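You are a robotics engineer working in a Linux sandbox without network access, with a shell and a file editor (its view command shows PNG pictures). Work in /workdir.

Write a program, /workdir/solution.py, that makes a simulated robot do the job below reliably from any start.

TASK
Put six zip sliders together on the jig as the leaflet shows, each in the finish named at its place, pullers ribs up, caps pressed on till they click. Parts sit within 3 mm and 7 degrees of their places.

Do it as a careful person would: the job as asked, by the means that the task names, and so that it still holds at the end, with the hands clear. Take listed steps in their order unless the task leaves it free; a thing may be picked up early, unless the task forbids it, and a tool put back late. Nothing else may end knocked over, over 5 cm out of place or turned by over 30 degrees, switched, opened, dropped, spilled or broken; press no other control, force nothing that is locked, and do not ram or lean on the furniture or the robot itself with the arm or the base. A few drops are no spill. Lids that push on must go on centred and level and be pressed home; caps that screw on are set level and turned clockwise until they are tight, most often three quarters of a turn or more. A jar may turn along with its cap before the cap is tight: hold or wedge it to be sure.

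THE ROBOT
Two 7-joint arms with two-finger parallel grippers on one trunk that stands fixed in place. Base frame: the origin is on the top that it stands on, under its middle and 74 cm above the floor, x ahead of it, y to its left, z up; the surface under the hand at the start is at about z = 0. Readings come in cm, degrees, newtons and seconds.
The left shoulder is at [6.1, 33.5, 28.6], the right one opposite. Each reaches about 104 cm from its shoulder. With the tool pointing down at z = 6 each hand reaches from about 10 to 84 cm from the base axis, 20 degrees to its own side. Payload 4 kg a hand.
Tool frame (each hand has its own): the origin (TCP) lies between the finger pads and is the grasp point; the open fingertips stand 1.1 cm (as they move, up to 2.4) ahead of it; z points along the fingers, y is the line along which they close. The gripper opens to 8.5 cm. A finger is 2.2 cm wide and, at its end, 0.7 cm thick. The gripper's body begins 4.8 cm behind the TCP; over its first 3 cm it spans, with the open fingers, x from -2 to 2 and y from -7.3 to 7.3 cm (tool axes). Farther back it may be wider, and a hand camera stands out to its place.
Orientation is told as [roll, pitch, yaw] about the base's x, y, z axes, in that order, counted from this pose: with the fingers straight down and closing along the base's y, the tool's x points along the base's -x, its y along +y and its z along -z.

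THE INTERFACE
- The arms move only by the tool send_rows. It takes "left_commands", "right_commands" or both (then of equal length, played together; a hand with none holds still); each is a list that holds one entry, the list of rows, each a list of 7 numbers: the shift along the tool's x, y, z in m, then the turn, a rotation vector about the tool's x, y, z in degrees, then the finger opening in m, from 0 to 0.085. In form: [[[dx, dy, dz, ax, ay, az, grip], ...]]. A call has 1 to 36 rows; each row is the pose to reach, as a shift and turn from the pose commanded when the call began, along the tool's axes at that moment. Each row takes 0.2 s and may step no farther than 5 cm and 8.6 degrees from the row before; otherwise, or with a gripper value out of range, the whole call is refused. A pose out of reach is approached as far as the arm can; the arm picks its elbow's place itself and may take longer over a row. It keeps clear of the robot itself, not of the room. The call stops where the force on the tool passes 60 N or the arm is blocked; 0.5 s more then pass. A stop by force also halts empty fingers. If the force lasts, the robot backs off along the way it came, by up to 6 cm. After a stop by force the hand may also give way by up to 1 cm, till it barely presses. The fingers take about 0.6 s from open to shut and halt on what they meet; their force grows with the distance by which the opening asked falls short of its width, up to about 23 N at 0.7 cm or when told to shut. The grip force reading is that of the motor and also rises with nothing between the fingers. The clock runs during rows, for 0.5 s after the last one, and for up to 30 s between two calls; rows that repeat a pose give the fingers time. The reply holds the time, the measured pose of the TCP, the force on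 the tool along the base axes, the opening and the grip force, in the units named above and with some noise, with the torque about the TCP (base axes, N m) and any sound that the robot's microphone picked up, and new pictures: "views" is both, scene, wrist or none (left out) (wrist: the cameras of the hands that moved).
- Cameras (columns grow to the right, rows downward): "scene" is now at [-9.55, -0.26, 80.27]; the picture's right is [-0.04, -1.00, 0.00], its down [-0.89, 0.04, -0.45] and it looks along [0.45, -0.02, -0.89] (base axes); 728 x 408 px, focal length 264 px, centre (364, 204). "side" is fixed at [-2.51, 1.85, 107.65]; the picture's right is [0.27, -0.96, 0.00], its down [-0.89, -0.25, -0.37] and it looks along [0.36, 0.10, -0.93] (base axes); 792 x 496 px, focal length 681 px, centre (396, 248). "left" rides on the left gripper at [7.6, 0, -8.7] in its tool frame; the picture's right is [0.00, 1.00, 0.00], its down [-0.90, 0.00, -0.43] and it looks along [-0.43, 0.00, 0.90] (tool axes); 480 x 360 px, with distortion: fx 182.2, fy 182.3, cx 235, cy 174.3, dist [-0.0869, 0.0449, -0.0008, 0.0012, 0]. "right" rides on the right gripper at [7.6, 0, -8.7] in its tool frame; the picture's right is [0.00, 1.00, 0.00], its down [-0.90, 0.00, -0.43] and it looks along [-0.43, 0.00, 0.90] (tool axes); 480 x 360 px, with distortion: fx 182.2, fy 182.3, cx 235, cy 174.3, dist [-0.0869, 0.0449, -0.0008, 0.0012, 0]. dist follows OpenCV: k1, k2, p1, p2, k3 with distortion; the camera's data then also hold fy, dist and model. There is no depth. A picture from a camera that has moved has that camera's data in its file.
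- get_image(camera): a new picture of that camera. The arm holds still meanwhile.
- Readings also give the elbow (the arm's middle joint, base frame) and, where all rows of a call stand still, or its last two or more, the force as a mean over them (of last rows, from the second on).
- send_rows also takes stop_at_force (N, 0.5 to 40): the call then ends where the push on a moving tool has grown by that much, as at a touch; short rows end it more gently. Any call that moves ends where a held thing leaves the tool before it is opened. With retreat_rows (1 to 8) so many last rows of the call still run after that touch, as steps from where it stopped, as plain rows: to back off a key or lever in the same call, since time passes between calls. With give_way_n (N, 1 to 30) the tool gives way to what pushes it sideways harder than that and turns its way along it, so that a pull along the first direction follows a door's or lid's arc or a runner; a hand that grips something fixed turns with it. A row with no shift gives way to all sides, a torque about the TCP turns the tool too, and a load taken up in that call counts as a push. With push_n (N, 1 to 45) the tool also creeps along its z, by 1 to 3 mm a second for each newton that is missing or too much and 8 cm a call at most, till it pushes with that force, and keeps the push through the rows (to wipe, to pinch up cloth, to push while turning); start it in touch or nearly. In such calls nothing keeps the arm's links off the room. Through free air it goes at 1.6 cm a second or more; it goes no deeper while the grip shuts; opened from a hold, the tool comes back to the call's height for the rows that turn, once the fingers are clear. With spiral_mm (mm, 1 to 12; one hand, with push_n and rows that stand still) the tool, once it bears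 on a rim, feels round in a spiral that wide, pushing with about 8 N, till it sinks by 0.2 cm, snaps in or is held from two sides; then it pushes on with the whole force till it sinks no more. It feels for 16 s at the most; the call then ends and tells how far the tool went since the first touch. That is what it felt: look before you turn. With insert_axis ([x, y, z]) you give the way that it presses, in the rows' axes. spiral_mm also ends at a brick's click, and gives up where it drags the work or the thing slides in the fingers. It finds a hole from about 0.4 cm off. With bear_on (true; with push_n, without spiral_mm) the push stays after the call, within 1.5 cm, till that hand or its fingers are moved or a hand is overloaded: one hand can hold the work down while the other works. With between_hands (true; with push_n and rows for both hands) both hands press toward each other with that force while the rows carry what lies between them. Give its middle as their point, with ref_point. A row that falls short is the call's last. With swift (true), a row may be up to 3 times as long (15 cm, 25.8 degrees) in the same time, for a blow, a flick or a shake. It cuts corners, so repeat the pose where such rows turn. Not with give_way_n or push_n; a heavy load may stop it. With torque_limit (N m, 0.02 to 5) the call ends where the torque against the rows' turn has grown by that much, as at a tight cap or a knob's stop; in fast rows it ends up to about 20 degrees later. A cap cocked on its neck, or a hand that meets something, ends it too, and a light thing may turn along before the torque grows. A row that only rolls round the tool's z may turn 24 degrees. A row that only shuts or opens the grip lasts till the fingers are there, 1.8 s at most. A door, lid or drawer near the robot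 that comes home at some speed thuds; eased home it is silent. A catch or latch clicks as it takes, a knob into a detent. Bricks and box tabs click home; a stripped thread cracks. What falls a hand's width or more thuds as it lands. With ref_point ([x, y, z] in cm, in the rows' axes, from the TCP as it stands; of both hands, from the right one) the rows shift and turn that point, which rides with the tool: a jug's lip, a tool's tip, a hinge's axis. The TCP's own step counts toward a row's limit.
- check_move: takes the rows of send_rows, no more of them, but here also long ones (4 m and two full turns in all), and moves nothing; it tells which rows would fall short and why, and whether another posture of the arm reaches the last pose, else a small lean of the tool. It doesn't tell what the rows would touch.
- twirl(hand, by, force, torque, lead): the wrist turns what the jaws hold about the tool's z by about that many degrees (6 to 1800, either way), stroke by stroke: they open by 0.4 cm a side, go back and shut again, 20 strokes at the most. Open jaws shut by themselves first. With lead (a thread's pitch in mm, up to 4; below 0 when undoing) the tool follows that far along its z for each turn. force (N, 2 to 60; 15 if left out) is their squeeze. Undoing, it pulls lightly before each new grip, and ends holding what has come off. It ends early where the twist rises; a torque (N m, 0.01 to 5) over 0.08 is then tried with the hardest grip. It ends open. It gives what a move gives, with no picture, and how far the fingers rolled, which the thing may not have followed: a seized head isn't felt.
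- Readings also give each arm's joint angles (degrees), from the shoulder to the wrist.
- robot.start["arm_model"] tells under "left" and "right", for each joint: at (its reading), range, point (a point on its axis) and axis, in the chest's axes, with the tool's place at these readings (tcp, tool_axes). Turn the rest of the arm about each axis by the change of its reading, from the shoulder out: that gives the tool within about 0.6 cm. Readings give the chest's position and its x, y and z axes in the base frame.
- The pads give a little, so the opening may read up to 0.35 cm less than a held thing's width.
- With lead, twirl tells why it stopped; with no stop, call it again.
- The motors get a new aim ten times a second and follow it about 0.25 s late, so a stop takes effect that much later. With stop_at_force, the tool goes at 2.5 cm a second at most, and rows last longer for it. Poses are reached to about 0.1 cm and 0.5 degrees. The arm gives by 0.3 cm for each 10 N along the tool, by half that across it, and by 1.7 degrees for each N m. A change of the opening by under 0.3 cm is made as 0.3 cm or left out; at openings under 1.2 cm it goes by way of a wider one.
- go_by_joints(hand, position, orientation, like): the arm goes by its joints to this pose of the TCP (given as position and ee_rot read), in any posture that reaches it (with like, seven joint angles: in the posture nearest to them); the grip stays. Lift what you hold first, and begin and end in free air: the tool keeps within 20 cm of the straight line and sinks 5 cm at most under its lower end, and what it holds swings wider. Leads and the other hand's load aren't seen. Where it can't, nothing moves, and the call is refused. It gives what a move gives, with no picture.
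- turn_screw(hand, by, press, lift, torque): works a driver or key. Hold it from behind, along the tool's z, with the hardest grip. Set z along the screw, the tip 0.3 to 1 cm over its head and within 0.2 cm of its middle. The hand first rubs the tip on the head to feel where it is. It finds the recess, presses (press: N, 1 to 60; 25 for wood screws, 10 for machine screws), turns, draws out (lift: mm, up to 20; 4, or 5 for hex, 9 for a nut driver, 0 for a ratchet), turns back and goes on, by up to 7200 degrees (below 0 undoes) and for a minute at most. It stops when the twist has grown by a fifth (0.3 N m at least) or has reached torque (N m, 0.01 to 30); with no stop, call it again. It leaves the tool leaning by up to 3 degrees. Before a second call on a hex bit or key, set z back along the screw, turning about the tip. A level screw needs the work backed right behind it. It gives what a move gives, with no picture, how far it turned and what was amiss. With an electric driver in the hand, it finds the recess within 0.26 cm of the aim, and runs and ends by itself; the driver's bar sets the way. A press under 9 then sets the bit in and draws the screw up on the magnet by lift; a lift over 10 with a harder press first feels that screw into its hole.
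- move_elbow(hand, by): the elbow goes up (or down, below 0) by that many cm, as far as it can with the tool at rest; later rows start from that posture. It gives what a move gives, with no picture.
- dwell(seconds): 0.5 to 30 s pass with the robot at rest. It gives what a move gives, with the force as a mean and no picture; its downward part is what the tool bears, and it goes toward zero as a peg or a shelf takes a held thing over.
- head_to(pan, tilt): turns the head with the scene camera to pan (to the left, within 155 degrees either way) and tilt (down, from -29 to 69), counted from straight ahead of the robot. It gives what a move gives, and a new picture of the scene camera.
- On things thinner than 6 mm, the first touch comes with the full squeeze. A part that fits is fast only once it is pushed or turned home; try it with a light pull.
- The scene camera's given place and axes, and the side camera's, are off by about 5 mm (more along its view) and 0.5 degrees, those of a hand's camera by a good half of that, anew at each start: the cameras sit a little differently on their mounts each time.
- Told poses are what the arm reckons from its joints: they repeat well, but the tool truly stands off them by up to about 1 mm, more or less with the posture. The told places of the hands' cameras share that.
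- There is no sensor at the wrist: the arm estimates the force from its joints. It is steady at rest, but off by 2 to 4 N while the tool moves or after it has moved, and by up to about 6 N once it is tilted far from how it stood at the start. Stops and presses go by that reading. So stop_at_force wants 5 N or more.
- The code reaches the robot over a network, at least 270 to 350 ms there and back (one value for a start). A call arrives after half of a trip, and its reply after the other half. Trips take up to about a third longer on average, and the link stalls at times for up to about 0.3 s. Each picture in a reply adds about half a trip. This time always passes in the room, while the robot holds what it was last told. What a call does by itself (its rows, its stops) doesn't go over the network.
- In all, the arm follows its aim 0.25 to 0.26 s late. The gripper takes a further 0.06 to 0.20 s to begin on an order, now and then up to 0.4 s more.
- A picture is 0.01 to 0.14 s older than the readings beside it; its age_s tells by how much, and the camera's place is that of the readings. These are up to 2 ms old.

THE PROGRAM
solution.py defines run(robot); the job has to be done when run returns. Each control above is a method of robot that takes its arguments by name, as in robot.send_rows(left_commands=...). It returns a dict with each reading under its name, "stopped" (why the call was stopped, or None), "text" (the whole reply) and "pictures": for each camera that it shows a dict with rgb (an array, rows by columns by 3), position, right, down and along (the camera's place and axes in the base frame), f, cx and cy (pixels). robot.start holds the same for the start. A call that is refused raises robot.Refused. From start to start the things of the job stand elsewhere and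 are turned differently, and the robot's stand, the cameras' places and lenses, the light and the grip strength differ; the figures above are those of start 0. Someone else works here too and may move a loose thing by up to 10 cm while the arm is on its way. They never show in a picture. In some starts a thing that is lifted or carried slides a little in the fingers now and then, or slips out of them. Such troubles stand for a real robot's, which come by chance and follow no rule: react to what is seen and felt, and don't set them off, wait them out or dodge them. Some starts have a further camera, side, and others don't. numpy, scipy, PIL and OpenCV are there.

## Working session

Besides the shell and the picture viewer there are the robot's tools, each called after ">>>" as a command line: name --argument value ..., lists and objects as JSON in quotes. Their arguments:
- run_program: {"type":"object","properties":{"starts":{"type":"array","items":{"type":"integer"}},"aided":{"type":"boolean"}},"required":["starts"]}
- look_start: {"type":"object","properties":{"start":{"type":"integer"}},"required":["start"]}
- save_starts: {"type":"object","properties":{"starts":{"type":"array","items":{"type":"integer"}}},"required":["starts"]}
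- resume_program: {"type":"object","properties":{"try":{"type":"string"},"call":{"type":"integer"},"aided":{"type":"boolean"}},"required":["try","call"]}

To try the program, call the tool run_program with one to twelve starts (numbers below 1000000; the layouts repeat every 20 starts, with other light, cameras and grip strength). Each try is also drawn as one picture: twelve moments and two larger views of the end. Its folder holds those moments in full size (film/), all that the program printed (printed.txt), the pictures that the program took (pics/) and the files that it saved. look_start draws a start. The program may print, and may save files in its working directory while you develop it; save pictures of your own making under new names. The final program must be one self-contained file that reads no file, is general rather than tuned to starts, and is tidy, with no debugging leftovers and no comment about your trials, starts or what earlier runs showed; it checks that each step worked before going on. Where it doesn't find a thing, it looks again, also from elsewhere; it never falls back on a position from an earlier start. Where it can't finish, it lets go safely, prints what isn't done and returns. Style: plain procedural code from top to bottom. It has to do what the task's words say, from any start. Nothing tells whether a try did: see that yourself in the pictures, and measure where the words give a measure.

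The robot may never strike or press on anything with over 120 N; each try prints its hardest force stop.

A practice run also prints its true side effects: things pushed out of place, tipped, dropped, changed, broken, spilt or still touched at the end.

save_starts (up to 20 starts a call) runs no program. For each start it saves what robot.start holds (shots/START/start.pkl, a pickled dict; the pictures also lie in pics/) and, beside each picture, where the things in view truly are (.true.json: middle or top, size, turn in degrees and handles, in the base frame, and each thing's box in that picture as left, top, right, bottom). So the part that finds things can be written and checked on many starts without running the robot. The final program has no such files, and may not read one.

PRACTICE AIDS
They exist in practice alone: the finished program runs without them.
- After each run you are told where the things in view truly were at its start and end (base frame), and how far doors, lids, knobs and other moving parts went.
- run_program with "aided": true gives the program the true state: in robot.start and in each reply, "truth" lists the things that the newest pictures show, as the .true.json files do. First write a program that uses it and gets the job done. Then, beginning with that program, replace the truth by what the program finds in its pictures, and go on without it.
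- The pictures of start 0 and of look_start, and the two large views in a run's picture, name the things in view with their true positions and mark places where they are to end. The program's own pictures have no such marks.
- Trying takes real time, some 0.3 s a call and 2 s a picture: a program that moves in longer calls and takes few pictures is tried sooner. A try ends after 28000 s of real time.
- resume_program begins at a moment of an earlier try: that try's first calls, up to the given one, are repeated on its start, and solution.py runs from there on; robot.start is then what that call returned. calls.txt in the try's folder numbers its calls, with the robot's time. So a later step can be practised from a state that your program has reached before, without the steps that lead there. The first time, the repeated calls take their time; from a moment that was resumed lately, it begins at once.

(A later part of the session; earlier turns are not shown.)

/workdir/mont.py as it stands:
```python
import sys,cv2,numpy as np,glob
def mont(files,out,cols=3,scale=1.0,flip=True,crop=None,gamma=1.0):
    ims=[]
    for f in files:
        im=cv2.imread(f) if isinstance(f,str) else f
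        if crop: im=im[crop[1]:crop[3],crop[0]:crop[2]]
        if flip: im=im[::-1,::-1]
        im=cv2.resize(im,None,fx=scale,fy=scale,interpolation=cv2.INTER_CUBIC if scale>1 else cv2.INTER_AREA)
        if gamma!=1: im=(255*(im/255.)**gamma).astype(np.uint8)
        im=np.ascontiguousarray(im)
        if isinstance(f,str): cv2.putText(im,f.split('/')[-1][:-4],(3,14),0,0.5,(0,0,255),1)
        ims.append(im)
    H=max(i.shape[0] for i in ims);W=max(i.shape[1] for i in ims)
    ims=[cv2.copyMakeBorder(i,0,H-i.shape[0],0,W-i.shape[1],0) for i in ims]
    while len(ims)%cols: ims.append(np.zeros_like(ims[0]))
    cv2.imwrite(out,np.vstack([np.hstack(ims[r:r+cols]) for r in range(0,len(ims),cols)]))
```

```bash
cd /workdir; for s in 0 1 2 5 8 10; do echo "=== $s"; sed -n '/^pullers/,/^END/p' runs/041_start$s/dev.txt | grep -v -e elbow -e '!! call' -e check | sed -e 's/\[[0-9., ]*\] \[[-0-9., ]*.ribs.*//' -e 's/ F \[[^]]*\]//' | cut -c1-150; done
```

```text
=== 0
pullers 6
  shut c55 [44.42, 6.23, 4.18] w 1.72 
== STACK black on gold [44.48, 0.92, 1.89] [0.3, -0.05, 1.01]
lost black puller [44.5, 0.9, 1.9]
  examine p38 [44.5, 0.9] black puller [44.85, 0.88, 2.12] y2 t0 flat s8.4 tr2.1 
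  PUSH left 104.8 [1.8 0.1 0. ]
  again p41 [44.9, 0.9] black puller [44.84, 0.89, 2.13] y1 t0 flat s8.4 tr2.1 
  PUSH left 104.8 [ 1.8  0.  -0. ]
  again p44 [44.8, 0.9] black puller [44.84, 0.89, 2.12] y2 t0 flat s8.1 tr2.1 
PLAN t211 c71 2 black puller [44.84, 0.89, 2.12] y2 t0 left w3.8 o5.3 cost 25.0 lean 20 stop [44.6, 6.23, 1.98] y2 t0
  shut c75 [46.6, 0.01, 4.74] w 0.0 
  again p48 [44.8, 0.9] black puller [43.95, 1.25, 2.14] y-5 t0 flat s8.5 tr2.1 
  shut c85 [44.37, -9.45, 4.17] w 1.68 
== STACK black on silver [44.52, -4.06, 1.87] [0.77, -0.04, -3.54]
lost black puller [44.5, -4.1, 1.9]
  examine p55 [44.5, -4.1] black puller [45.27, -4.0, 2.1] y-1 t0 flat s9.8 tr2.4 
  PUSH left 104.7 [ 1.4 -0.  -0. ]
  again p58 [45.3, -4.0] black puller [45.25, -4.0, 2.1] y-1 t0 flat s9.5 tr2.3 
  PUSH left 104.7 [ 1.5 -0.  -0. ]
  again p61 [45.3, -4.0] black puller [45.24, -4.0, 2.09] y-1 t0 flat s9.6 tr2.4 
PLAN t321 c101 2 black puller [45.24, -4.0, 2.09] y-1 t0 left w2.5 o4.1 cost 25.5 lean 17 stop [44.64, -9.37, 2.48] y1 t17
  shut c105 [47.3, -5.13, 4.55] w 0.0 
  again p65 [45.2, -4.0] black puller [44.84, -3.94, 2.12] y15 t0 flat s8.0 tr2.2 
  shut c115 [41.48, 0.6, 4.22] w 0.0 
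  again p69 [44.0, 1.2] black puller [46.11, 1.71, 1.99] y-12 t0 flat s8.7 tr2.1 
  shut c125 [44.32, 16.65, 4.14] w 1.68 
== STACK silver on gold [44.43, 11.21, 1.91] [1.04, 0.54, 9.7]
lost silver puller [44.4, 11.2, 1.9]
  examine p76 [44.4, 11.2] silver puller [45.42, 11.7, 2.15] y6 t0 flat s12.2 tr2.9 
PLAN t429 c135 2 silver puller [45.42, 11.7, 2.15] y6 t0 right w3.5 o5.1 cost 24.5 lean 0 stop [44.57, 16.63, 1.98] y6 t0
  shut c140 [47.0, 12.57, 4.22] w 1.72 
  put down c143 [46.24, 17.53, 4.23] w 1.72 
  again p80 [44.6, 16.7] silver puller [44.18, 14.77, 1.92] y52 t0 flat s9.7 tr2.3 
-- lower one:
  again p83 [44.4, 11.2] gold puller [43.82, 11.11, 1.9] y2 t0 flat s7.1 tr1.7 
END t 480.9 calls 153 pictures 84 cpu 115 MB 371
=== 1
pullers 6
  shut c54 [39.36, -9.07, 4.38] w 1.68 
== STACK silver on black [39.54, -14.56, 1.9] [-0.28, -0.28, 4.71]
lost silver puller [39.5, -14.6, 1.9]
  examine p38 [37.5, -23.8] None
  examine p38 [38.9, -27.6] None
  examine p41 [31.7, -18.1] None
  examine p44 [39.5, -14.6] silver puller [39.34, -14.76, 2.13] y3 t0 flat s11.1 tr2.6 
  PUSH left 4.0 [-2.  -0.1 -0. ]
  felt 0.01 c74 [39.4, -14.76, 4.66] w 0.0 
  at start c77 [44.11, -14.55, 4.46] w 0.0 
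  pushed c78 [41.55, -14.64, 4.46] w 0.0 
  again p47 [37.4, -14.9] silver puller [37.51, -14.86, 2.13] y3 t0 flat s10.6 tr2.5 
  PUSH right 2.5 [-1.3 -0.1 -0. ]
  felt 0.03 c87 [37.56, -14.86, 4.68] w 0.0 
  at start c90 [42.29, -14.57, 4.45] w 0.0 
  pushed c91 [40.35, -14.78, 4.5] w 0.0 
  again p50 [36.2, -14.9] silver puller [36.15, -14.96, 1.74] y3 t14 LEAN s8.7 tr2.1 
PLAN t290 c96 2 silver puller [36.15, -14.96, 1.74] y3 t14 right w2.0 o3.6 cost 21.3 lean 0 stop [39.73, -9.22, 2.36] y3 t14
  shut c100 [38.18, -14.95, 4.67] w 0.0 
  again p54 [36.1, -15.0] silver puller [35.12, -14.92, 1.59] y0 t10 LEAN s7.5 tr1.8 
  shut c110 [39.41, 1.23, 4.39] w 1.68 
== STACK black on gold [39.5, 6.18, 1.92] [-0.29, -0.13, -1.06]
lost black puller [39.5, 6.2, 1.9]
  examine p61 [39.5, 6.2] black puller [39.29, 6.09, 2.16] y176 t0 flat s3.8 tr1.0 
  examine p61 [42.1, 6.2] black puller [39.49, 6.08, 2.15] y-4 t0 flat s4.8 tr1.2 
  PUSH right 4.6 [-2.2  0.1  0. ]
  felt 0.01 c124 [39.52, 6.12, 4.68] w 0.0 
  at start c127 [44.25, 5.71, 4.45] w 0.0 
  pushed c128 [41.43, 5.99, 4.48] w 0.0 
  again p64 [37.3, 6.2] black puller [37.38, 6.11, 1.99] y-4 t15 LEAN s3.4 tr0.9 
PLAN t442 c134 2 black puller [37.38, 6.11, 1.99] y-4 t15 right w6.0 o7.1 cost 15.4 lean 11 stop [39.69, 1.18, 1.98] y0 t0
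  again p68 [37.4, 6.1] black puller [37.36, 6.12, 2.03] y-4 t15 LEAN s3.4 tr0.9 
PLAN t463 c138 2 black puller [37.36, 6.12, 2.03] y-4 t15 right w6.0 o6.7 cost 15.1 lean 11 stop [39.69, 1.18, 1.98] y0 t0
  shut c142 [36.86, 6.14, 4.31] w 0.32 
  again p72 [37.4, 6.1] black puller [40.99, 6.37, 1.96] y-5 t0 flat s8.2 tr2.1 
END t 496.2 calls 148 pictures 73 cpu 131 MB 361
=== 2
pullers 6
  shut c54 [44.3, -9.16, 4.33] w 1.68 
== STACK gold on gold [44.52, 1.15, 1.92] [0.19, 0.27, 1.89]
lost gold puller [44.5, 1.1, 1.9]
  examine p38 [44.5, 1.1] None
  examine p38 [47.1, 1.1] None
  examine p38 [46.4, 3.0] None
  examine p38 [44.5, 3.7] None
  examine p38 [42.7, 3.0] None
  examine p38 [41.9, 1.1] None
  examine p38 [42.7, -0.7] None
  examine p38 [44.5, -1.5] None
  examine p38 [46.4, -0.7] None
Stopped early: RuntimeError('would search')
END t 250.0 calls 75 pictures 49 cpu 124 MB 341
=== 5
pullers 6
  shut c55 [39.95, 16.12, 4.19] w 1.66 
== STACK gold on silver [39.52, 21.66, 1.91] [-0.17, -0.27, 3.44]
lost gold puller [39.5, 21.7, 1.9]
  examine p38 [38.0, 31.1] None
  examine p38 [36.4, 31.3] None
  examine p41 [39.5, 21.7] gold puller [39.28, 21.42, 2.15] y5 t0 flat s8.4 tr2.0 
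  PUSH right 4.1 [-1.9 -0.2  0. ]
  felt 0.00 c72 [39.32, 21.39, 4.67] w 0.0 
  at start c75 [44.04, 21.75, 4.45] w 0.0 
  pushed c76 [41.43, 21.63, 4.47] w 0.0 
  again p44 [37.3, 21.3] gold puller [37.36, 21.22, 1.98] y4 t0 flat s8.3 tr2.0 
PLAN t230 c81 2 gold puller [37.36, 21.22, 1.98] y4 t0 right w1.7 o3.3 cost 20.4 lean 15 stop [39.66, 16.28, 1.98] y0 t0
  shut c85 [34.73, 21.1, 4.49] w 1.66 
  put down c88 [37.07, 16.28, 4.47] w 1.66 
  again p48 [39.7, 16.3] gold puller [39.67, 16.25, 1.92] y-1 t0 flat s7.4 tr1.8 
-- lower one:
  again p51 [38.4, 21.6] silver puller [39.3, 21.65, 1.87] y2 t0 flat s13.0 tr2.9 
  shut c101 [39.92, 11.17, 4.16] w 1.66 
== STACK black on gold [39.67, 16.25, 1.92] [-0.98, -0.38, -2.85]
lost black puller [39.7, 16.2, 1.9]
  examine p58 [39.7, 16.2] black puller [38.66, 15.89, 1.99] y-5 t0 flat s10.0 tr2.7 
PLAN t321 c111 2 black puller [38.66, 15.89, 1.99] y-5 t0 left w2.5 o4.1 cost 22.3 lean 17 stop [39.67, 11.08, 2.42] y10 t17
  shut c115 [36.23, 15.26, 4.13] w 0.0 
  again p62 [38.7, 15.9] None
lost black puller [38.7, 15.9, 2.0]
  examine p68 [38.7, 15.9] None
  examine p68 [41.3, 15.9] black puller [40.77, 16.37, 2.16] y177 t0 flat s3.5 tr1.0 
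  examine p68 [40.5, 17.7] black puller [40.05, 16.4, 2.15] y177 t0 flat s4.5 tr1.3 
GONE
  shut c131 [39.95, 0.97, 4.17] w 1.66 
== STACK silver on gold [39.45, 5.9, 1.89] [-0.2, 0.0, -2.35]
lost silver puller [39.5, 5.9, 1.9]
  examine p75 [39.5, 5.9] silver puller [39.25, 5.95, 2.14] y-3 t0 flat s12.2 tr2.9 
  PUSH right 4.2 [-2.   0.1 -0. ]
  felt 0.03 c145 [39.21, 5.98, 4.69] w 0.0 
  at start c148 [43.99, 5.64, 4.48] w 0.0 
  pushed c149 [41.36, 5.88, 4.54] w 0.0 
  again p78 [37.3, 6.1] silver puller [37.31, 6.06, 2.17] y-3 t0 flat s9.8 tr2.3 
PLAN t483 c154 2 silver puller [37.31, 6.06, 2.17] y-3 t0 right w1.7 o3.3 cost 17.6 lean 15 stop [39.67, 0.68, 1.98] y0 t0
  shut c158 [35.14, 6.2, 4.68] w 1.66 
  put down c161 [37.44, 0.71, 4.49] w 1.66 
  again p82 [39.6, 0.7] silver puller [39.62, 0.65, 1.94] y-1 t0 flat s11.3 tr2.7 
-- lower one:
  again p85 [38.3, 6.0] gold puller [38.42, 5.87, 1.84] y-3 t19 LEAN s7.4 tr1.8 
END t 531.0 calls 170 pictures 86 cpu 126 MB 404
=== 8
pullers 6
  shut c54 [39.94, 1.18, 4.43] w 1.66 
== STACK black on gold [39.41, -4.13, 1.9] [-0.23, -0.2, -4.83]
lost black puller [39.4, -4.1, 1.9]
  examine p38 [39.4, -4.1] black puller [39.11, -4.37, 2.13] y174 t0 flat s5.7 tr1.6 
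  PUSH right 4.5 [-1.9  0.2  0. ]
  felt 0.04 c68 [39.04, -4.28, 4.69] w 0.0 
  at start c71 [43.9, -4.89, 4.49] w 0.0 
  pushed c72 [41.26, -4.57, 4.49] w 0.0 
  again p41 [37.2, -4.2] black puller [37.14, -4.1, 1.85] y-7 t19 LEAN s7.0 tr2.0 
PLAN t215 c77 2 black puller [37.14, -4.1, 1.85] y-7 t19 right w1.7 o3.3 cost 16.4 lean 5 stop [39.68, 1.15, 2.31] y0 t12
  shut c81 [37.9, -4.3, 4.74] w 1.66 
  put down c84 [40.77, 1.15, 5.09] w 1.66 
  again p45 [39.7, 1.1] black puller [39.7, 1.14, 1.91] y0 t0 flat s10.3 tr2.6 
-- lower one:
  again p48 [38.3, -4.0] gold puller [38.07, -4.04, 1.91] y-3 t0 flat s8.7 tr2.1 
  shut c97 [39.61, 11.67, 4.11] w 1.73 
== STACK silver on gold [39.44, 6.14, 1.91] [0.73, -0.26, -5.56]
lost silver puller [39.4, 6.1, 1.9]
  examine p55 [42.0, 4.4] silver puller [40.19, 5.82, 2.14] y-8 t0 flat s10.7 tr2.6 
  PUSH right 4.2 [ 1.4 -0.2 -0. ]
  felt 0.01 c111 [40.22, 5.86, 4.67] w 0.0 
  at start c114 [35.49, 6.52, 4.44] w 0.0 
  pushed c115 [37.49, 6.19, 4.44] w 0.0 
  again p58 [41.6, 5.6] silver puller [41.6, 5.64, 2.17] y-8 t0 flat s12.0 tr2.9 
PLAN t342 c120 2 silver puller [41.6, 5.64, 2.17] y-8 t0 left w3.5 o5.1 cost 25.9 lean 20 stop [39.66, 11.55, 1.98] y7 t0
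  shut c125 [42.08, 5.75, 4.31] w 1.73 
  put down c128 [40.15, 11.82, 4.23] w 1.73 
  again p62 [39.7, 11.5] silver puller [38.85, 12.62, 1.96] y-32 t0 flat s8.4 tr2.0 
-- lower one:
  again p65 [40.6, 6.0] None
lost gold puller [40.6, 6.0, 1.9]
  examine p71 [39.0, 11.0] None
  examine p74 [38.6, -5.4] gold puller [38.36, -4.03, 1.49] y177 t3 LEAN s4.1 tr1.0 
  examine p77 [40.6, 6.0] None
  examine p77 [43.2, 6.0] None
  examine p77 [42.4, 7.8] None
  examine p77 [40.6, 8.6] None
  examine p77 [38.7, 7.8] None
  examine p77 [38.0, 6.0] None
  examine p77 [38.7, 4.1] None
  examine p77 [40.6, 3.4] None
  examine p77 [42.4, 4.1] None
Stopped early: RuntimeError('would search')
END t 529.9 calls 160 pictures 88 cpu 164 MB 413
=== 10
pullers 6
  shut c56 [44.47, -24.59, 4.19] w 1.68 
== STACK black on silver [44.48, -19.14, 1.9] [0.15, 0.2, -5.28]
lost black puller [44.5, -19.1, 1.9]
  examine p38 [44.5, -19.1] black puller [44.68, -18.88, 2.13] y-2 t0 flat s7.2 tr2.0 
  PUSH left 4.4 [ 2.  -0.1 -0. ]
  felt 0.05 c69 [44.69, -18.94, 4.7] w 0.0 
  at start c72 [39.86, -18.68, 4.48] w 0.0 
  pushed c73 [42.65, -18.82, 4.53] w 0.0 
  again p41 [46.7, -19.0] black puller [46.75, -18.88, 1.99] y-2 t0 flat s9.4 tr2.4 
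PLAN t223 c78 2 black puller [46.75, -18.88, 1.99] y-2 t0 left w1.8 o3.4 cost 28.2 lean 17 stop [44.51, -24.53, 2.24] y-2 t17
  shut c82 [44.84, -18.22, 4.83] w 0.24 
  again p45 [46.7, -18.9] black puller [46.8, -18.17, 2.03] y4 t14 LEAN s7.9 tr2.2 
PLAN t254 c88 2 black puller [46.8, -18.17, 2.03] y4 t14 left w1.7 o3.3 cost 17.5 lean 20 stop [44.51, -24.53, 1.98] y-0 t0
  shut c92 [48.11, -17.52, 4.42] w 1.68 
  put down c95 [45.79, -24.49, 4.36] w 1.68 
  again p49 [44.5, -24.5] black puller [44.46, -24.47, 1.88] y-1 t0 flat s9.4 tr2.4 
-- lower one:
  again p52 [45.6, -19.2] silver puller [44.57, -19.22, 1.89] y-2 t0 flat s12.1 tr2.9 
  shut c109 [44.33, -24.45, 4.13] w 1.68 
== STACK black on silver [44.57, -19.22, 1.89] [-0.27, -0.04, 2.1]
lost black puller [44.6, -19.2, 1.9]
  examine p59 [44.6, -19.2] black puller [44.33, -19.28, 2.11] y-0 t0 flat s8.3 tr2.3 
  PUSH left 4.1 [-2.  0. -0.]
  felt 0.07 c122 [44.37, -19.31, 4.7] w 0.0 
  at start c125 [49.12, -19.24, 4.46] w 0.0 
  pushed c126 [46.49, -19.29, 4.56] w 0.0 
  again p62 [42.4, -19.3] black puller [42.29, -19.27, 2.11] y-0 t0 flat s10.2 tr2.8 
PLAN t380 c131 2 black puller [42.29, -19.27, 2.11] y-0 t0 left w1.7 o3.3 cost 17.7 lean 15 stop [44.51, -24.53, 1.98] y-0 t0
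  shut c135 [40.04, -19.25, 4.68] w 1.68 
  put down c138 [42.32, -24.51, 4.5] w 1.68 
  again p66 [44.6, -24.5] black puller [44.48, -24.5, 1.88] y-1 t0 flat s7.8 tr2.1 
-- lower one:
  again p69 [43.4, -19.2] silver puller [44.3, -19.18, 1.91] y-0 t0 flat s13.1 tr3.1 
END t 429.1 calls 146 pictures 70 cpu 65 MB 358
```

```bash
cd /workdir && cat dv.py devlog.py | head -120; ls runs/041_start0; cat t72.py | head -30
```

```text
"""dev helpers on top of the src pieces"""
import os,glob,pickle,time,sys
os.environ['OMP_NUM_THREADS']='1';os.environ['OPENBLAS_NUM_THREADS']='1'
for _f in sorted(glob.glob('/workdir/src/[a-y]_*.py')): exec(compile(open(_f).read(),_f,'exec'))
from mont import mont
cv2.setNumThreads(1)
RUNS=sorted(glob.glob('/workdir/runs/007_*'))+sorted(glob.glob('/workdir/runs/016_*'))
def log(r):
    f=open(r+'/log.pkl','rb'); L=[]
    while f.peek(1): L.append(pickle.load(f))
    return L[0] if isinstance(L[0],list) else L
NOMINAL=frame(CAMERA_AT,CAMERA_AXES)
def overlay(view,items,centre=None,half=(42,42),s=4,text='',hides=None,gamma=.75):
    if centre is None: centre=apply(items[0][1],items[0][0].middle)
    u=np.clip(project(view,centre).round().astype(int),half,np.array([480,360])-half); o=u-half
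    im=view.rgb[o[1]:u[1]+half[1],o[0]:u[0]+half[0],::-1]
    im=cv2.resize(np.ascontiguousarray(im),None,fx=s,fy=s,interpolation=cv2.INTER_CUBIC); im=(255*(im/255.)**gamma).astype(np.uint8)
    for shape,pose in items:
        g=in_sight(shape,pose,view,hides or nothing)
        for i,ol in zip(g.seen,g.outline):
            a,b=[((project(view,apply(pose,shape.points[i]+k*shape.tangents[i]))-o+.5)*s-.5)*16 for k in(-.25,.25)]
            cv2.line(im,tuple(a.astype(int).tolist()),tuple(b.astype(int).tolist()),(255,0,255) if ol else (255,255,0),1,cv2.LINE_AA,4)
    im=np.ascontiguousarray(im[::-1,::-1])
    for k,t in enumerate(text.split('\n')): cv2.putText(im,t,(2,12+13*k),0,0.42,(0,0,255),1,cv2.LINE_AA)
    return im
def show(ims,cols,out='/workdir/v/a.png'): mont(ims,out,cols=cols,flip=False)
np.set_printoptions(precision=2,suppress=True,linewidth=200)
exec(open('/workdir/devlog.py').read())
SH={'left':np.array([6.1,33.5,28.6]),'right':np.array([6.1,-33.5,28.6])}
def fake_job(jig):
    job=SimpleNamespace(wall=jig[1,3]+WALL_Y,jig=jig,board=jig,leaflet=jig,failed_grips=[],examined=[],rounds=0,clicked=False,parts=[],false=[],held=None,shoulder=SH,now={'time':0},calls=0)
    job.places=[SimpleNamespace(y=y,holder=jig@frame((0,y,0)),finish=f,parts={},hand=None) for y,f in zip(HOLDER_YS,'gold black silver black silver gold'.split())]
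    note_supports(job); return job
def load_state(run,i=None,call=None):
    L=log(run); S=L[-1]['states']
    c,s=S[i] if i is not None else [x for x in S if x[0]==call][-1]
    job=SimpleNamespace(**pickle.loads(s)); job.fresh=job.look=None; job.board=getattr(job,"board",job.jig); job.leaflet=getattr(job,"leaflet",job.board); job.failed_grips=getattr(job,"failed_grips",[]); job.wall=job.board[1,3]+WALL_Y; job.chest=[0,0,28.56]; job.arm=L[-1].get("model"); [setattr(p,"stops",getattr(p,"stops",[])) for p in job.parts]; [setattr(p,"ribs",getattr(p,"ribs","up" if p.kind=="puller" else None)) for p in job.parts]; note_supports(job)
    job.now={'time':0,'left_joint angles':[0]*7,'right_joint angles':[0]*7}
    e=next(e for e in L if 'cam' in e)
    job.lens={h:make_view(e['cam'],np.eye(4),job.mount[h],8.5) for h in HANDS}
    return job,L
rr=_r
print=builtins.print


import pickle, time
LOG, STATES, ARM = [], [], []
def _r(v, n=2): return np.round(np.asarray(v, float), n).tolist()
def _truth(job, kind, p):
    T = [t for t in job.now.get("truth") or [] if kind in t["name"] and apart(t["centre"], p) < 3]
    if not T: return ""
    t = min(T, key=lambda t: apart(t["centre"], p))
    return "T[%s %s y%d t%d]" % (t["name"][0], _r(np.subtract(t["centre"], p)), wrap(t["yaw"] + 90), t["tilt"])
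def _pose(kind, pose): return "%s y%.0f t%.0f" % (_r(apply(pose, SHAPES[kind].middle)), heading(pose[:, 0]), angle_between(pose[:3, 2], (0, 0, 1)))
def log_call(job, hand, aim):
    job.calls = getattr(job, "calls", 0) + 1
    t = job.now["text"]
    if job.now["stopped"] or "out of reach" in t or "leant" in t:
        print("  !! call", job.calls, hand, job.now[hand + "_position"], "aim", _r(aim[:3, 3], 1), str(job.now["stopped"])[:70], [l[:120] for l in t.split("\n") if "out of reach" in l or "leant" in l])
    elif "heard" in t or "snap" in t:
        print("  !! call", job.calls, [l[:120] for l in t.split("\n") if "heard" in l or "snap" in l])
    ARM.append((job.calls, hand, tool_pose(job, hand), job.now[hand + "_joint angles"], job.now[hand + "_elbow"], getattr(job, "rows", None))); job.rows = None
def log_picture(job, hand):
    LOG.append({})
    with open("log.pkl", "ab" if len(LOG) > 1 else "wb") as f:
        pickle.dump(dict(tag="c%d" % job.calls, hand=hand, tool=tool_pose(job, hand), width=width(job, hand), cam=job.now["pictures"][hand], truth=job.now.get("truth")), f)
def log_found(job, tag, spot, f):
    print(" ", tag, "p%d" % (len(LOG) - 1), _r(spot[:2], 1), f and "%s %s %s %s s%.1f tr%.1f %s %s %s" % (f.finish, f.kind, _pose(f.kind, f.pose), "flat" if f.flat else "LEAN", f.score, f.trust, _r(f.shares), _r(f.colour, 1) + ([] if np.isnan(f.ribs) else ["ribs", round(float(f.ribs), 1)]), _truth(job, f.kind, apply(f.pose, SHAPES[f.kind].middle))))
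def log_state(job, hand, tag, part):
    r = job.now
    print("  " + tag, "c%d" % job.calls, r[hand + "_position"], "F", r[hand + "_contact_force"], "w", width(job, hand), "SNAP" if "snap" in r["text"] else "")
def log_seat(job, place, f):
    rel = np.linalg.inv(seat_of(place, f.kind)) @ f.pose
    print("  seat p%d" % (len(LOG) - 1), f.kind, _r(rel[:3, 3]), _r(Rotation.from_matrix(rel[:3, :3]).as_rotvec(degrees=True), 1), "s%.1f" % f.score, _r(f.shares), _truth(job, f.kind, apply(f.pose, SHAPES[f.kind].middle)))
def log_hand(job, hand, part, pose, f):
    rel = np.linalg.inv(pose) @ f.pose
    LOG[-1]["held"] = (part.kind, pose)
    print("  in hand p%d" % (len(LOG) - 1), _r(rel[:3, 3]), _r(Rotation.from_matrix(rel[:3, :3]).as_rotvec(degrees=True), 1), "s%.1f" % f.score, _r(f.shares), _truth(job, part.kind, apply(pose, SHAPES[part.kind].middle)))
def log_plan(job, part, plan, place):
    job.mark = job.calls
    STATES.append((job.calls, pickle.dumps({k: v for k, v in vars(job).items() if k not in ("robot", "now", "look", "lens", "rest", "ground", "fresh", "arm")})))
    print("PLAN t%d c%d" % (job.now["time"], job.calls), [p is place for p in job.places].index(True), part.finish, part.kind, *[part.ribs] * (part.kind == "puller" and part.ribs != "up"), _pose(part.kind, part.pose), plan and "%s w%.1f o%.1f cost %.1f lean %.0f %s" % (plan.hand, plan.width, plan.opening, plan.cost, angle_between(plan.pose[:3, 2], (0, 0, -1)),
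          "FIT" if plan.stop is None else "stop " + _pose(part.kind, plan.stop @ np.linalg.inv(plan.grip))))
def log_stock(job):
    print("jig", _r(job.jig[:3, 3]), "leaflet", _r(undo(job.jig, job.leaflet[:3, 3]), 1), [p.finish[0] for p in job.places], "t", job.now["time"], "missing", missing(job), len(job.parts))
def log_dump(job):
    print("END t", job.now["time"], "calls", job.calls, "pictures", len(LOG), "cpu %.0f" % time.process_time(), "MB", __import__("resource").getrusage(0).ru_maxrss // 1000)
    pickle.dump(dict(tag="job", jig=job.jig, mount=job.mount, shoulder=job.shoulder, states=STATES, arm=ARM, model=job.robot.start.get("arm_model")), open("log.pkl", "ab"))
import builtins
def print(*a, **k):
    with open("dev.txt", "a") as f: builtins.print(*a, file=f)
    if str(a[0]).startswith(("Not done", "Stopped")): builtins.print(*a)
calls.txt
dev.txt
film
film.png
log.pkl
pics
printed.txt
solution.py
from dv import *
job,L=load_state('runs/037_start240',0)
job.parts=[p for p in job.parts if p.kind=='puller']
for place in job.places:
    place.parts['body']=SimpleNamespace(kind='body',pose=seat_of(place,'body'))
for place in job.places:
    t=time.time()
    plans=[(plan_grip(job,p,place),p) for p in job.parts if p.finish==place.finish]
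    print([(round(undo(job.jig,middle_of(p))[1],1),round(effort(job,place,p,pl),1)) for pl,p in plans])
    plan,part=min(plans,key=lambda q:effort(job,place,q[1],q[0]))
    job.held=part; t=time.time()
    w=ways_across(job,middle_of(part)+(0,0,.8),seat_of(place,'puller')[:3,3]+(0,0,1.3))
    print(place.y,rr(undo(job.jig,middle_of(part)),1),[[rr(undo(job.jig,s)[:2],1) for s in x] for x in w[:3]],round(time.time()-t,2))
    job.parts=[p for p in job.parts if p is not part]
```

```bash
cd /workdir && cat src/d_parts.py
```

```text
# ---------------------------------------------------------------- finding the loose parts

PAD = 100
SEARCH_RADIUS = {"body": 2.1, "puller": 3.2, "cap": 1.6}
SURE_SCORE = {"body": 3.6, "puller": 4.2, "cap": 1.8}
STEADY_LIES = {"body": [turn(x=by) @ turn(z=nose) for by, nose in ((0, 0), (90, -6.8), (-90, 6.8), (151, 0), (180, 0), (209, 0))],
               "puller": [np.eye(3), turn(x=90)], "cap": [turn(x=by) for by in (0, 90, -90, 180)]}
COMPASS = np.array([turn(z=way)[:2, 0] for way in range(0, 360, 45)])
LEANS = [turn(*(by * way)) for by in (17, 33) for way in COMPASS]
LEANING_LIES = {"body": LEANS, "cap": LEANS + [turn(x=by) for by in (-120, -60, 60, 120)],
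                "puller": [turn(y=pitch) @ turn(x=roll) for pitch in range(-27, 28, 9) for roll in (-36, -16, 0, 16, 36)]
                + [turn(x=by) for by in (-60, 60)]}


def cells_of(job, points):
    """The cells of the height maps, a millimetre each, under these points."""
    cells = ((undo(job.board, points)[..., :2] + (30, 70)) * 10).astype(int)
    return np.clip(cells[..., 0], 0, 699), np.clip(cells[..., 1], 0, 1399)


def middle_of(part):
    return apply(part.pose, SHAPES[part.kind].middle)


def heap(job, ground, blocks):
    """A height map with these blocks added."""
    height = ground.copy()
    for block in sorted(blocks, key=lambda block: block[:, 2].max()):
        cv2.fillConvexPoly(height, cv2.convexHull(np.column_stack(cells_of(job, block)[::-1]).astype(np.int32)), block[:, 2].max())
    return np.maximum(height, ground)


def blocks_of(parts):
    return [apply(part.pose, block) for part in parts for block in SHAPES[part.kind].blocks]


def height_map(job, parts):
    """The ground with the holders and these parts on it."""
    return heap(job, job.ground, [apply(job.jig, block) for block in JIG.blocks[1:]] + blocks_of(parts))


def supports(job, loose=()):
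    """A height map of all that a part can rest on, these loose parts included."""
    return cv2.erode(height_map(job, [*loose, *(part for part in job.parts if part.seated)]), np.ones((3, 3)))


def note_supports(job):
    """Notes the heights of the ground (the table, the board, the rack and the plate), bare and with all that is fixed on it."""
    slabs = [(job.board, BOARD, BOARD_TOP), (job.jig, PLATE, PLATE_TOP)] + [(job.board, rail, RAIL_TOP) for rail in RAILS]
    job.ground = heap(job, np.zeros((700, 1400)), [apply(pose, box_corners(np.add(sides[:2], (0.05, -0.05)), np.add(sides[2:], (0.05, -0.05)), [top - PLATE_TOP]))
                                                   for pose, sides, top in slabs])
    job.rest = supports(job)


def note_jig(job, pose):
    """Notes that the jig has slid to a new pose, with all that is on its holders."""
    change, job.jig = pose @ np.linalg.inv(job.jig), pose
    print("JIG MOVED", np.round(undo(job.board, pose[:3, 3]), 2), round(heading(pose[:, 0]), 1))  #dev
    for place in job.places:
        place.holder, place.hand = change @ place.holder, None
        for part in place.parts.values():
            part.pose = change @ part.pose
    note_supports(job)


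def cover(job, place, but=None):
    """A test of which lines of sight near a place run into the ground, the jig or another known part."""
    others = [(SHAPES[part.kind], part.pose) for part in job.parts if part is not but and apart(middle_of(part), place) < 6]

    def hides(rays):
        hidden = rays[..., 2] < job.ground[cells_of(job, rays)] - 0.2
        for shape, pose in others + [(JIG, job.jig)]:
            hidden[:, 2:] |= inside(shape, undo(pose, rays[:, 2:]))
        return hidden.any(1)
    return hides


def corner_strength(view, points, seen):
    """How strong the picture's edges are in their weakest direction, around these points of a level grid."""
    colour = np.log(cv2.GaussianBlur(sample(view.rgb, project(view, points)), (0, 0), 0.6) + np.float32(20))
    du, dv = gradients(colour - 0.5 * colour.mean(2, keepdims=True))
    damping = seen[..., None] / np.sqrt(np.sqrt((du ** 2 + dv ** 2).sum(2, keepdims=True)) + 0.03)
    uu, vv, uv = (cv2.GaussianBlur((a * b * damping ** 2).sum(2), (0, 0), 3.0) for a, b in ((du, du), (dv, dv), (du, dv)))
    return (uu + vv) / 2 - np.hypot((uu - vv) / 2, uv)


def find_spots(job, views):
    """Places where a loose part may lie, each with its strength, the strongest first."""
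    points = apply(job.board, grid(np.arange(-24, 26, 0.2), np.arange(-52, 52, 0.2), 1.3 - PLATE_TOP))
    on_jig = [box_corners((-2.5, 3.8), (y - 1.3, y + 1.3), (0, 1.6)) for y in HOLDER_YS] + [box_corners((PLATE[0], -7.4), PLATE[2:], [0])]
    on_jig += [box_corners((PLATE[1] - 0.3, PLATE[1]), (side * 16.7, side * PLATE[3]), (-1, 0)) for side in (-1, 1)]
    leaflet = [box_corners((18.6, 45), (-23, 23), (-PLATE_TOP, -PLATE_TOP + 0.1)),
               np.vstack([box_corners([18.6], (-22, 22), [-PLATE_TOP]), box_corners([32], (-22, 22), (-PLATE_TOP, 23))])]
    known = [apply(job.jig, block) for block in on_jig] + [apply(job.leaflet, block) for block in leaflet]
    total, weight = np.zeros((2, *points.shape[:2]))
    for view in views:
        mask, sight = view.free.copy(), view.pose[:3, 3] - points
        for block in known:
            if (undo(view.pose, block)[:, 2] > 0.5).any():
                paint(view, mask, block, 0)
        seen = cv2.erode(sample(mask, project(view, points)), np.ones((5, 5))) > 0.9
        share = (sight[..., 2] / np.linalg.norm(sight, axis=-1)) ** 4
        total = total + share * corner_strength(view, points, seen)
        weight = weight + share * cv2.GaussianBlur(seen.astype(float), (0, 0), 3.0)
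    strength = total / np.maximum(weight, 0.3)
    strength = cv2.GaussianBlur(strength - ndimage.percentile_filter(strength, 30, (71, 1)), (0, 0), 3.5)
    peaks = (strength == ndimage.maximum_filter(strength, 7)) & (strength > 0.003) & (points[..., 0] > 9)
    for shoulder in job.shoulder.values():
        peaks &= apart(np.moveaxis(points, -1, 0), shoulder) > 6.5
    return sorted(zip(strength[peaks], points[peaks]), key=lambda spot: -spot[0])


def edge_maps(view):
    """For twelve directions, how good an edge (0 to 1) lies at or beside each pixel."""
    maps = []
    uu, vv, uv = ((a * b).sum(2) for a, b in ((view.du, view.du), (view.dv, view.dv), (view.du, view.dv)))
    for way in np.radians(np.arange(0, 180, 15)).tolist():
        across = np.maximum((uu + vv) / 2 + (uu - vv) / 2 * math.cos(2 * way) + uv * math.sin(2 * way), 0)
        strength = np.maximum(np.sqrt(across) - 1.2 * np.sqrt(np.maximum(uu + vv - across, 0)), 0)
        maps.append(cv2.GaussianBlur(strength / (strength + 2.6 * float(view.grain)), (0, 0), 0.8))
    return np.pad(np.where(view.free > 0, maps, 0.25) - 0.25, ((0, 0), (PAD, PAD), (PAD, PAD))).astype(np.float32)


def search(job, kind, place, views, rest, lies, leaning=False):
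    """Lays a part on its supports around a place, in each lie and at each yaw; gives the poses that suit best first."""
    shape = SHAPES[kind]
    steps = np.arange(-1, 1.001, 0.16 / SEARCH_RADIUS[kind]) * SEARCH_RADIUS[kind]
    spots = (grid(steps, steps, 0.0) + (place[0], place[1], 0)).reshape(-1, 3)
    rows, columns = cells_of(job, spots)
    for view in views:
        if not hasattr(view, "edges"):
            view.edges = edge_maps(view)
    found = []
    for lie, yaw in product(lies, np.arange(0, 180 if kind == "cap" else 360, 6 if kind == "puller" else 10)):
        axes = turn(z=yaw) @ lie
        arms = (shape.points - shape.middle) @ axes.T
        under = arms[(shape.points[:, 2] < 0.01) | (arms[:, 2] < arms[:, 2].min() + 0.1)][::2]
        reach = np.round(10 * under @ job.board[:3, :3]).astype(int)
        ground = rest.take((rows * 1400 + columns)[:, None] + reach[:, 0] * 1400 + reach[:, 1], mode="clip")
        spots[:, 2] = (ground - under[:, 2]).max(1)
        touches = ground - under[:, 2] > spots[:, 2:] - 0.25
        steady = (touches.astype(np.float32) @ (under[:, :2] @ COMPASS.T > -0.3).astype(np.float32)).all(1)
        if leaning:
            steady &= np.where(touches, ground, 0).max(1) > np.where(touches, ground, 9).min(1) + 0.2
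        if not steady.any():
            continue
        centres = spots[steady]
        centre, score = centres[np.argmin(np.linalg.norm(centres[:, :2] - place[:2], axis=1))], 0.0
        for view in views:
            sight = in_sight(shape, frame(centre - axes @ shape.middle, axes), view, nothing, anywhere=True)
            _, height, width = view.edges.shape
            origins = np.round(np.clip(project(view, centres), -20, (width - 2 * PAD + 20, height - 2 * PAD + 20)) + PAD)
            offsets = np.round(project(view, centre + arms[sight.seen]) - project(view, centre))
            ways = np.round(heading(sight.normals.T) / 15) % 12
            index = (origins @ (1, width)).astype(int)[:, None] + (offsets @ (1, width) + ways * width * height).astype(int)
            score = score + view.edges.take(index, mode="clip") @ (sight.weights * np.where(sight.outline, 1.0, 0.6))
        found.append((score.max(), frame(centres[score.argmax()] - axes @ shape.middle, axes)))
    return [pose for _, pose in sorted(found, key=lambda pair: -pair[0])]


def near_a_step(job, kind, pose, rest):
    shape = SHAPES[kind]
    return np.ptp(rest[cells_of(job, apply(pose, shape.middle + 1.3 * (shape.points - shape.middle)))]) > 0.2


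def borne(job, kind, pose, rest):
    """Whether its supports touch a part all round its middle."""
    points = apply(pose, SHAPES[kind].points)
    gaps = points[:, 2] - rest[cells_of(job, points)]
    arms = points[gaps < 0.22] - apply(pose, SHAPES[kind].middle)
    return (arms[:, :2] @ COMPASS.T > -0.35).any(0).all()


def hollow_shows(pose, views):
    """How plainly (0 to 0.5) the pictures show the hollow or the notch that a cap in this pose turns upward."""
    def shades(view, points):
        return np.log(sample(view.rgb, project(view, apply(pose, points))) + 10.0)

    if pose[2, 2] < -0.57:
        hollow = box_corners((-0.66, -0.58, -0.5, 0.5, 0.58, 0.66), (-0.08, 0, 0.08), [0.1])
        rim = np.vstack([box_corners((-0.85, -0.65, -0.45, 0.45, 0.65, 0.85), (-0.33, 0.33), [0]), box_corners((-0.92, 0.92), (-0.2, 0.2), [0])])
        signs = [np.median(shades(view, rim).mean(1)) - np.median(shades(view, hollow).mean(1)) for view in views]
    else:
        side = [0.41 * np.sign(pose[2, 1])]
        notch = box_corners((-0.16, 0, 0.16), side, (0.1, 0.19, 0.28))
        wall = np.vstack([box_corners((-0.75, -0.55, 0.55, 0.75), side, (0.15, 0.3, 0.45)), box_corners((-0.3, 0, 0.3), side, [0.6])])
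        signs = []
        for view in views:
            colour = np.median(shades(view, wall), axis=0)
            signs.append(np.abs(shades(view, notch) - colour).mean() - np.abs(shades(view, wall) - colour).mean())
    return np.clip(np.mean(signs), 0, 0.5)


def ribs_show(pose, views):
    """How plainly the pictures show ribs, two to the cm, on the upper face of a puller: from 1 on they are there."""
    points = grid(np.arange(-1.4, 2.1, 0.04), np.arange(-0.5, 0.51, 0.1), 0.28)
    waves = np.exp(2j * np.pi * points[..., :2] @ np.transpose([(2, 0), *product((1.5, 2, 2.5, 3, 3.5), (-2.73, -1.82, 1.82, 2.73))]))
    signs = []
    for view in views:
        pixels = project(view, apply(pose, points))
        if sample(view.free, pixels).min() > 0.9:
            shade = np.log(sample(view.rgb.mean(2, dtype=np.float32), pixels) + 10)
            shade = (shade - ndimage.gaussian_filter1d(shade, 6, axis=0)) * np.sqrt(np.hanning(len(shade)))[:, None]
            ribs, *grain = np.abs((shade[..., None] * waves).mean((0, 1)))
            signs.append(ribs / (np.median(grain) + 0.00035) / 2.15)
    return np.mean(signs) if signs else np.nan


def settle(job, kind, pose, views, rest, but):
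    """Fits a part that lies about so: in the nearest steady lie, or leaning where there is something to lean on."""
    shape = SHAPES[kind]
    middle = apply(pose, shape.middle)
    hides = cover(job, middle, but)
    fits = []
    if near_a_step(job, kind, pose, rest):
        fits.append(fit(shape, pose, views, (0.5, 0.5, 0.3, 8, 8, 8), hides, floor=lambda points: rest[cells_of(job, points)]))
        fits[0].flat, pose = False, fits[0].pose
        fits[0].score -= (0.16 if borne(job, kind, pose, rest) else 0.3) * abs(fits[0].score)
        middle = apply(pose, shape.middle)
    lie = min(STEADY_LIES[kind], key=lambda lie: angle_between(lie[2], pose[2, :3]))
    if not fits or angle_between(lie[2], pose[2, :3]) < 14:
        axes = turn(z=heading((pose[:3, :3] @ lie.T)[:, 0])) @ lie
        pose = frame(middle - axes @ shape.middle, axes)
        points = apply(pose, shape.middle + 0.85 * (shape.points - shape.middle))
        pose[2, 3] += rest[cells_of(job, points)].max() - apply(pose, shape.points)[:, 2].min()
        fits.append(fit(shape, pose, views, (0.5, 0.5, 0.02, 0.001, 0.001, 8), hides))
        fits[-1].flat = lie is STEADY_LIES[kind][0]
    found = max(fits, key=lambda found: found.score)
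    tilt = angle_between(found.pose[:3, 2], (0, 0, 1))
    if tilt > 55:
        found.score *= (0.72 + 1.25 * hollow_shows(found.pose, views) if kind == "cap"
                        else 0.75 if kind == "puller" else 0.96 if tilt < 125 else 0.85)
    found.kind, found.score = kind, found.score / len(views)
    return found


def colour_of(found, views):
    """How yellow a part looks, and how bright beside the rest of the picture."""
    shape = SHAPES[found.kind]
    cells = shape.low + (np.argwhere(shape.filled[::3, ::3, ::3]) * 3 + 0.5) * CELL
    points = apply(found.pose, shape.middle + 0.75 * (cells - shape.middle))
    looks = []
    for view in views:
        pixels = project(view, points)
        pixels = pixels[sample(view.free, pixels) > 0.9]
        if len(pixels) > 10:
            colours = np.log(sample(view.rgb, pixels) + 4.0)
            looks.append((np.median(colours[:, 0] - colours[:, 2]),
                          np.percentile(colours.mean(1), 30) - np.log(np.median(view.grey[view.free > 0]) + 4.0)))
    return np.mean(looks, axis=0) if looks else (0, 0)


def rated(job, found, views):
    """Notes a fit's finish, and how sure it is that a part is there: from 1 on there is little doubt."""
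    yellow, bright = colour_of(found, views)
    found.colour = yellow, bright  #dev
    found.finish = "gold" if yellow > 0.62 else "silver" if bright > -0.42 else "black"
    off_colour = np.clip(min(abs(yellow) - 0.18, 0.9 - yellow), 0, 0.5)
    edges = min(found.score / SURE_SCORE[found.kind] / (0.85 if found.finish == "black" else 1), (np.mean(found.shares) - 0.22) / 0.17)
    ends = undo(job.jig, apply(found.pose, SHAPES[found.kind].middle + [(-1, 0, 0), (1, 0, 0)]))
    on_lettering = found.kind == "cap" and found.finish != "gold" and (np.abs(ends[:, :2] - (LABEL_X, 0)) < (0.55, 17)).all()
    found.trust = edges * (1 - 1.5 * off_colour) * (0.55 if on_lettering else 1)
    found.ribs = ribs_show(found.pose, views) if found.kind == "puller" else np.nan
    return found


def overlaps(job, found, but):
    """Whether a find takes up the room of a known part, or is that very part."""
    shape = SHAPES[found.kind]
    core = apply(found.pose, shape.middle + 0.7 * (shape.points - shape.middle))
    for part in job.parts:
        underneath = part.seated and (part.kind, found.kind) == ("body", "puller")
        if part is not but and not underneath and apart(middle_of(part), core[0]) < 7:
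            other = SHAPES[part.kind]
            alike = (part.kind, part.finish) == (found.kind, found.finish) and np.abs(part.pose - found.pose).max() < 0.6
            if alike or (np.abs(undo(part.pose, core) - other.middle) < 0.42 * other.size).all(1).mean() > 0.25:
                return True
    return False


def seat_of(place, kind):
    """Where a part belongs: by the holder for a body, by the body for the others."""
    if kind == "body":
        return place.holder @ frame(SEAT[kind])
    body = place.parts["body"].pose
    x, y, _ = undo(place.holder, apply(body, np.subtract(SEAT["cap"], SEAT["body"])))
    if kind == "cap":
        return frame(apply(place.holder, (x, y, SEAT["cap"][2])), body[:3, :3])
    return place.holder @ frame((x, y, 0), turn(z=heading((4.9, -y)))) @ frame(np.subtract(SEAT[kind], (SEAT["cap"][0], 0, 0)))


def fit_at_seat(job, place, kind, views, but):
    """The best fit for a part at or near its seat."""
    seat = seat_of(place, kind)
    hides = cover(job, seat[:3, 3], but)
    if kind == "body":
        starts, slack = [(x, 0, 0) for x in (0, -0.4, -0.8, -1.3, -1.8, -2.3)], (0.3, 0.2, 0.001, 0.001, 0.001, 3)
    else:
        starts, slack = [(0, 0, 0), (0, 0, 0.5), (0.35, 0, 0.4), (-0.35, 0, 0.4), (0, 0.4, 0.3), (0, -0.4, 0.3)], (0.3, 0.3, 0.2, 2, 3, 5)
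    found = max((fit(SHAPES[kind], seat @ frame(start), views, slack, hides) for start in starts), key=lambda found: found.score)
    found.pose[2, 3] = max(found.pose[2, 3], seat[2, 3])
    found.kind, found.score, found.flat = kind, found.score / len(views), angle_between(found.pose[:3, 2], (0, 0, 1)) < 8
    log_seat(job, place, found)  #dev
    return rated(job, found, views)


def identify(job, spot, views, kinds, but=None):
    """The part that best explains what the views show around a spot; None if none does."""
    def fits_for(kind, lies, count, leaning=False, rest=job.rest):
        poses = search(job, kind, spot, views, rest, lies, leaning)[:count]
        return [rated(job, settle(job, kind, pose, views, rest, but), views) for pose in poses]

    def best_of(fits):
        fits = [found for found in fits if found.trust > 0.6 and not overlaps(job, found, but)]
        return max(fits, key=lambda found: (found.trust >= 1, found.score), default=None)

    if len(views) < 2:
        return None
    fits = [found for kind in kinds for found in fits_for(kind, STEADY_LIES[kind][:1], 4)]
    fits += [fit_at_seat(job, place, kind, views, but) for place in job.places for kind in kinds
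             if len(place.parts) == KINDS.index(kind) and apart(seat_of(place, kind)[:3, 3], spot) < 2.5]
    others = [part for part in job.parts if part.kind == "puller" and not part.seated and part is not but and apart(middle_of(part), spot) < 4.5]
    if others and "puller" in kinds:
        fits += fits_for("puller", LEANING_LIES["puller"], 6, rest=supports(job, others))
    best = best_of(fits)
    if best and best.flat and np.mean(best.shares) > 0.58:
        kinds = [best.kind] if best.kind == "cap" or (best.kind == "body" and near_a_step(job, "body", best.pose, job.rest)) else []
    for kind in kinds:
        fits += [found for lie in STEADY_LIES[kind][1:] for found in fits_for(kind, [lie], 2)]
        fits += fits_for(kind, LEANING_LIES[kind], 8, True)
    return best_of(fits)
```

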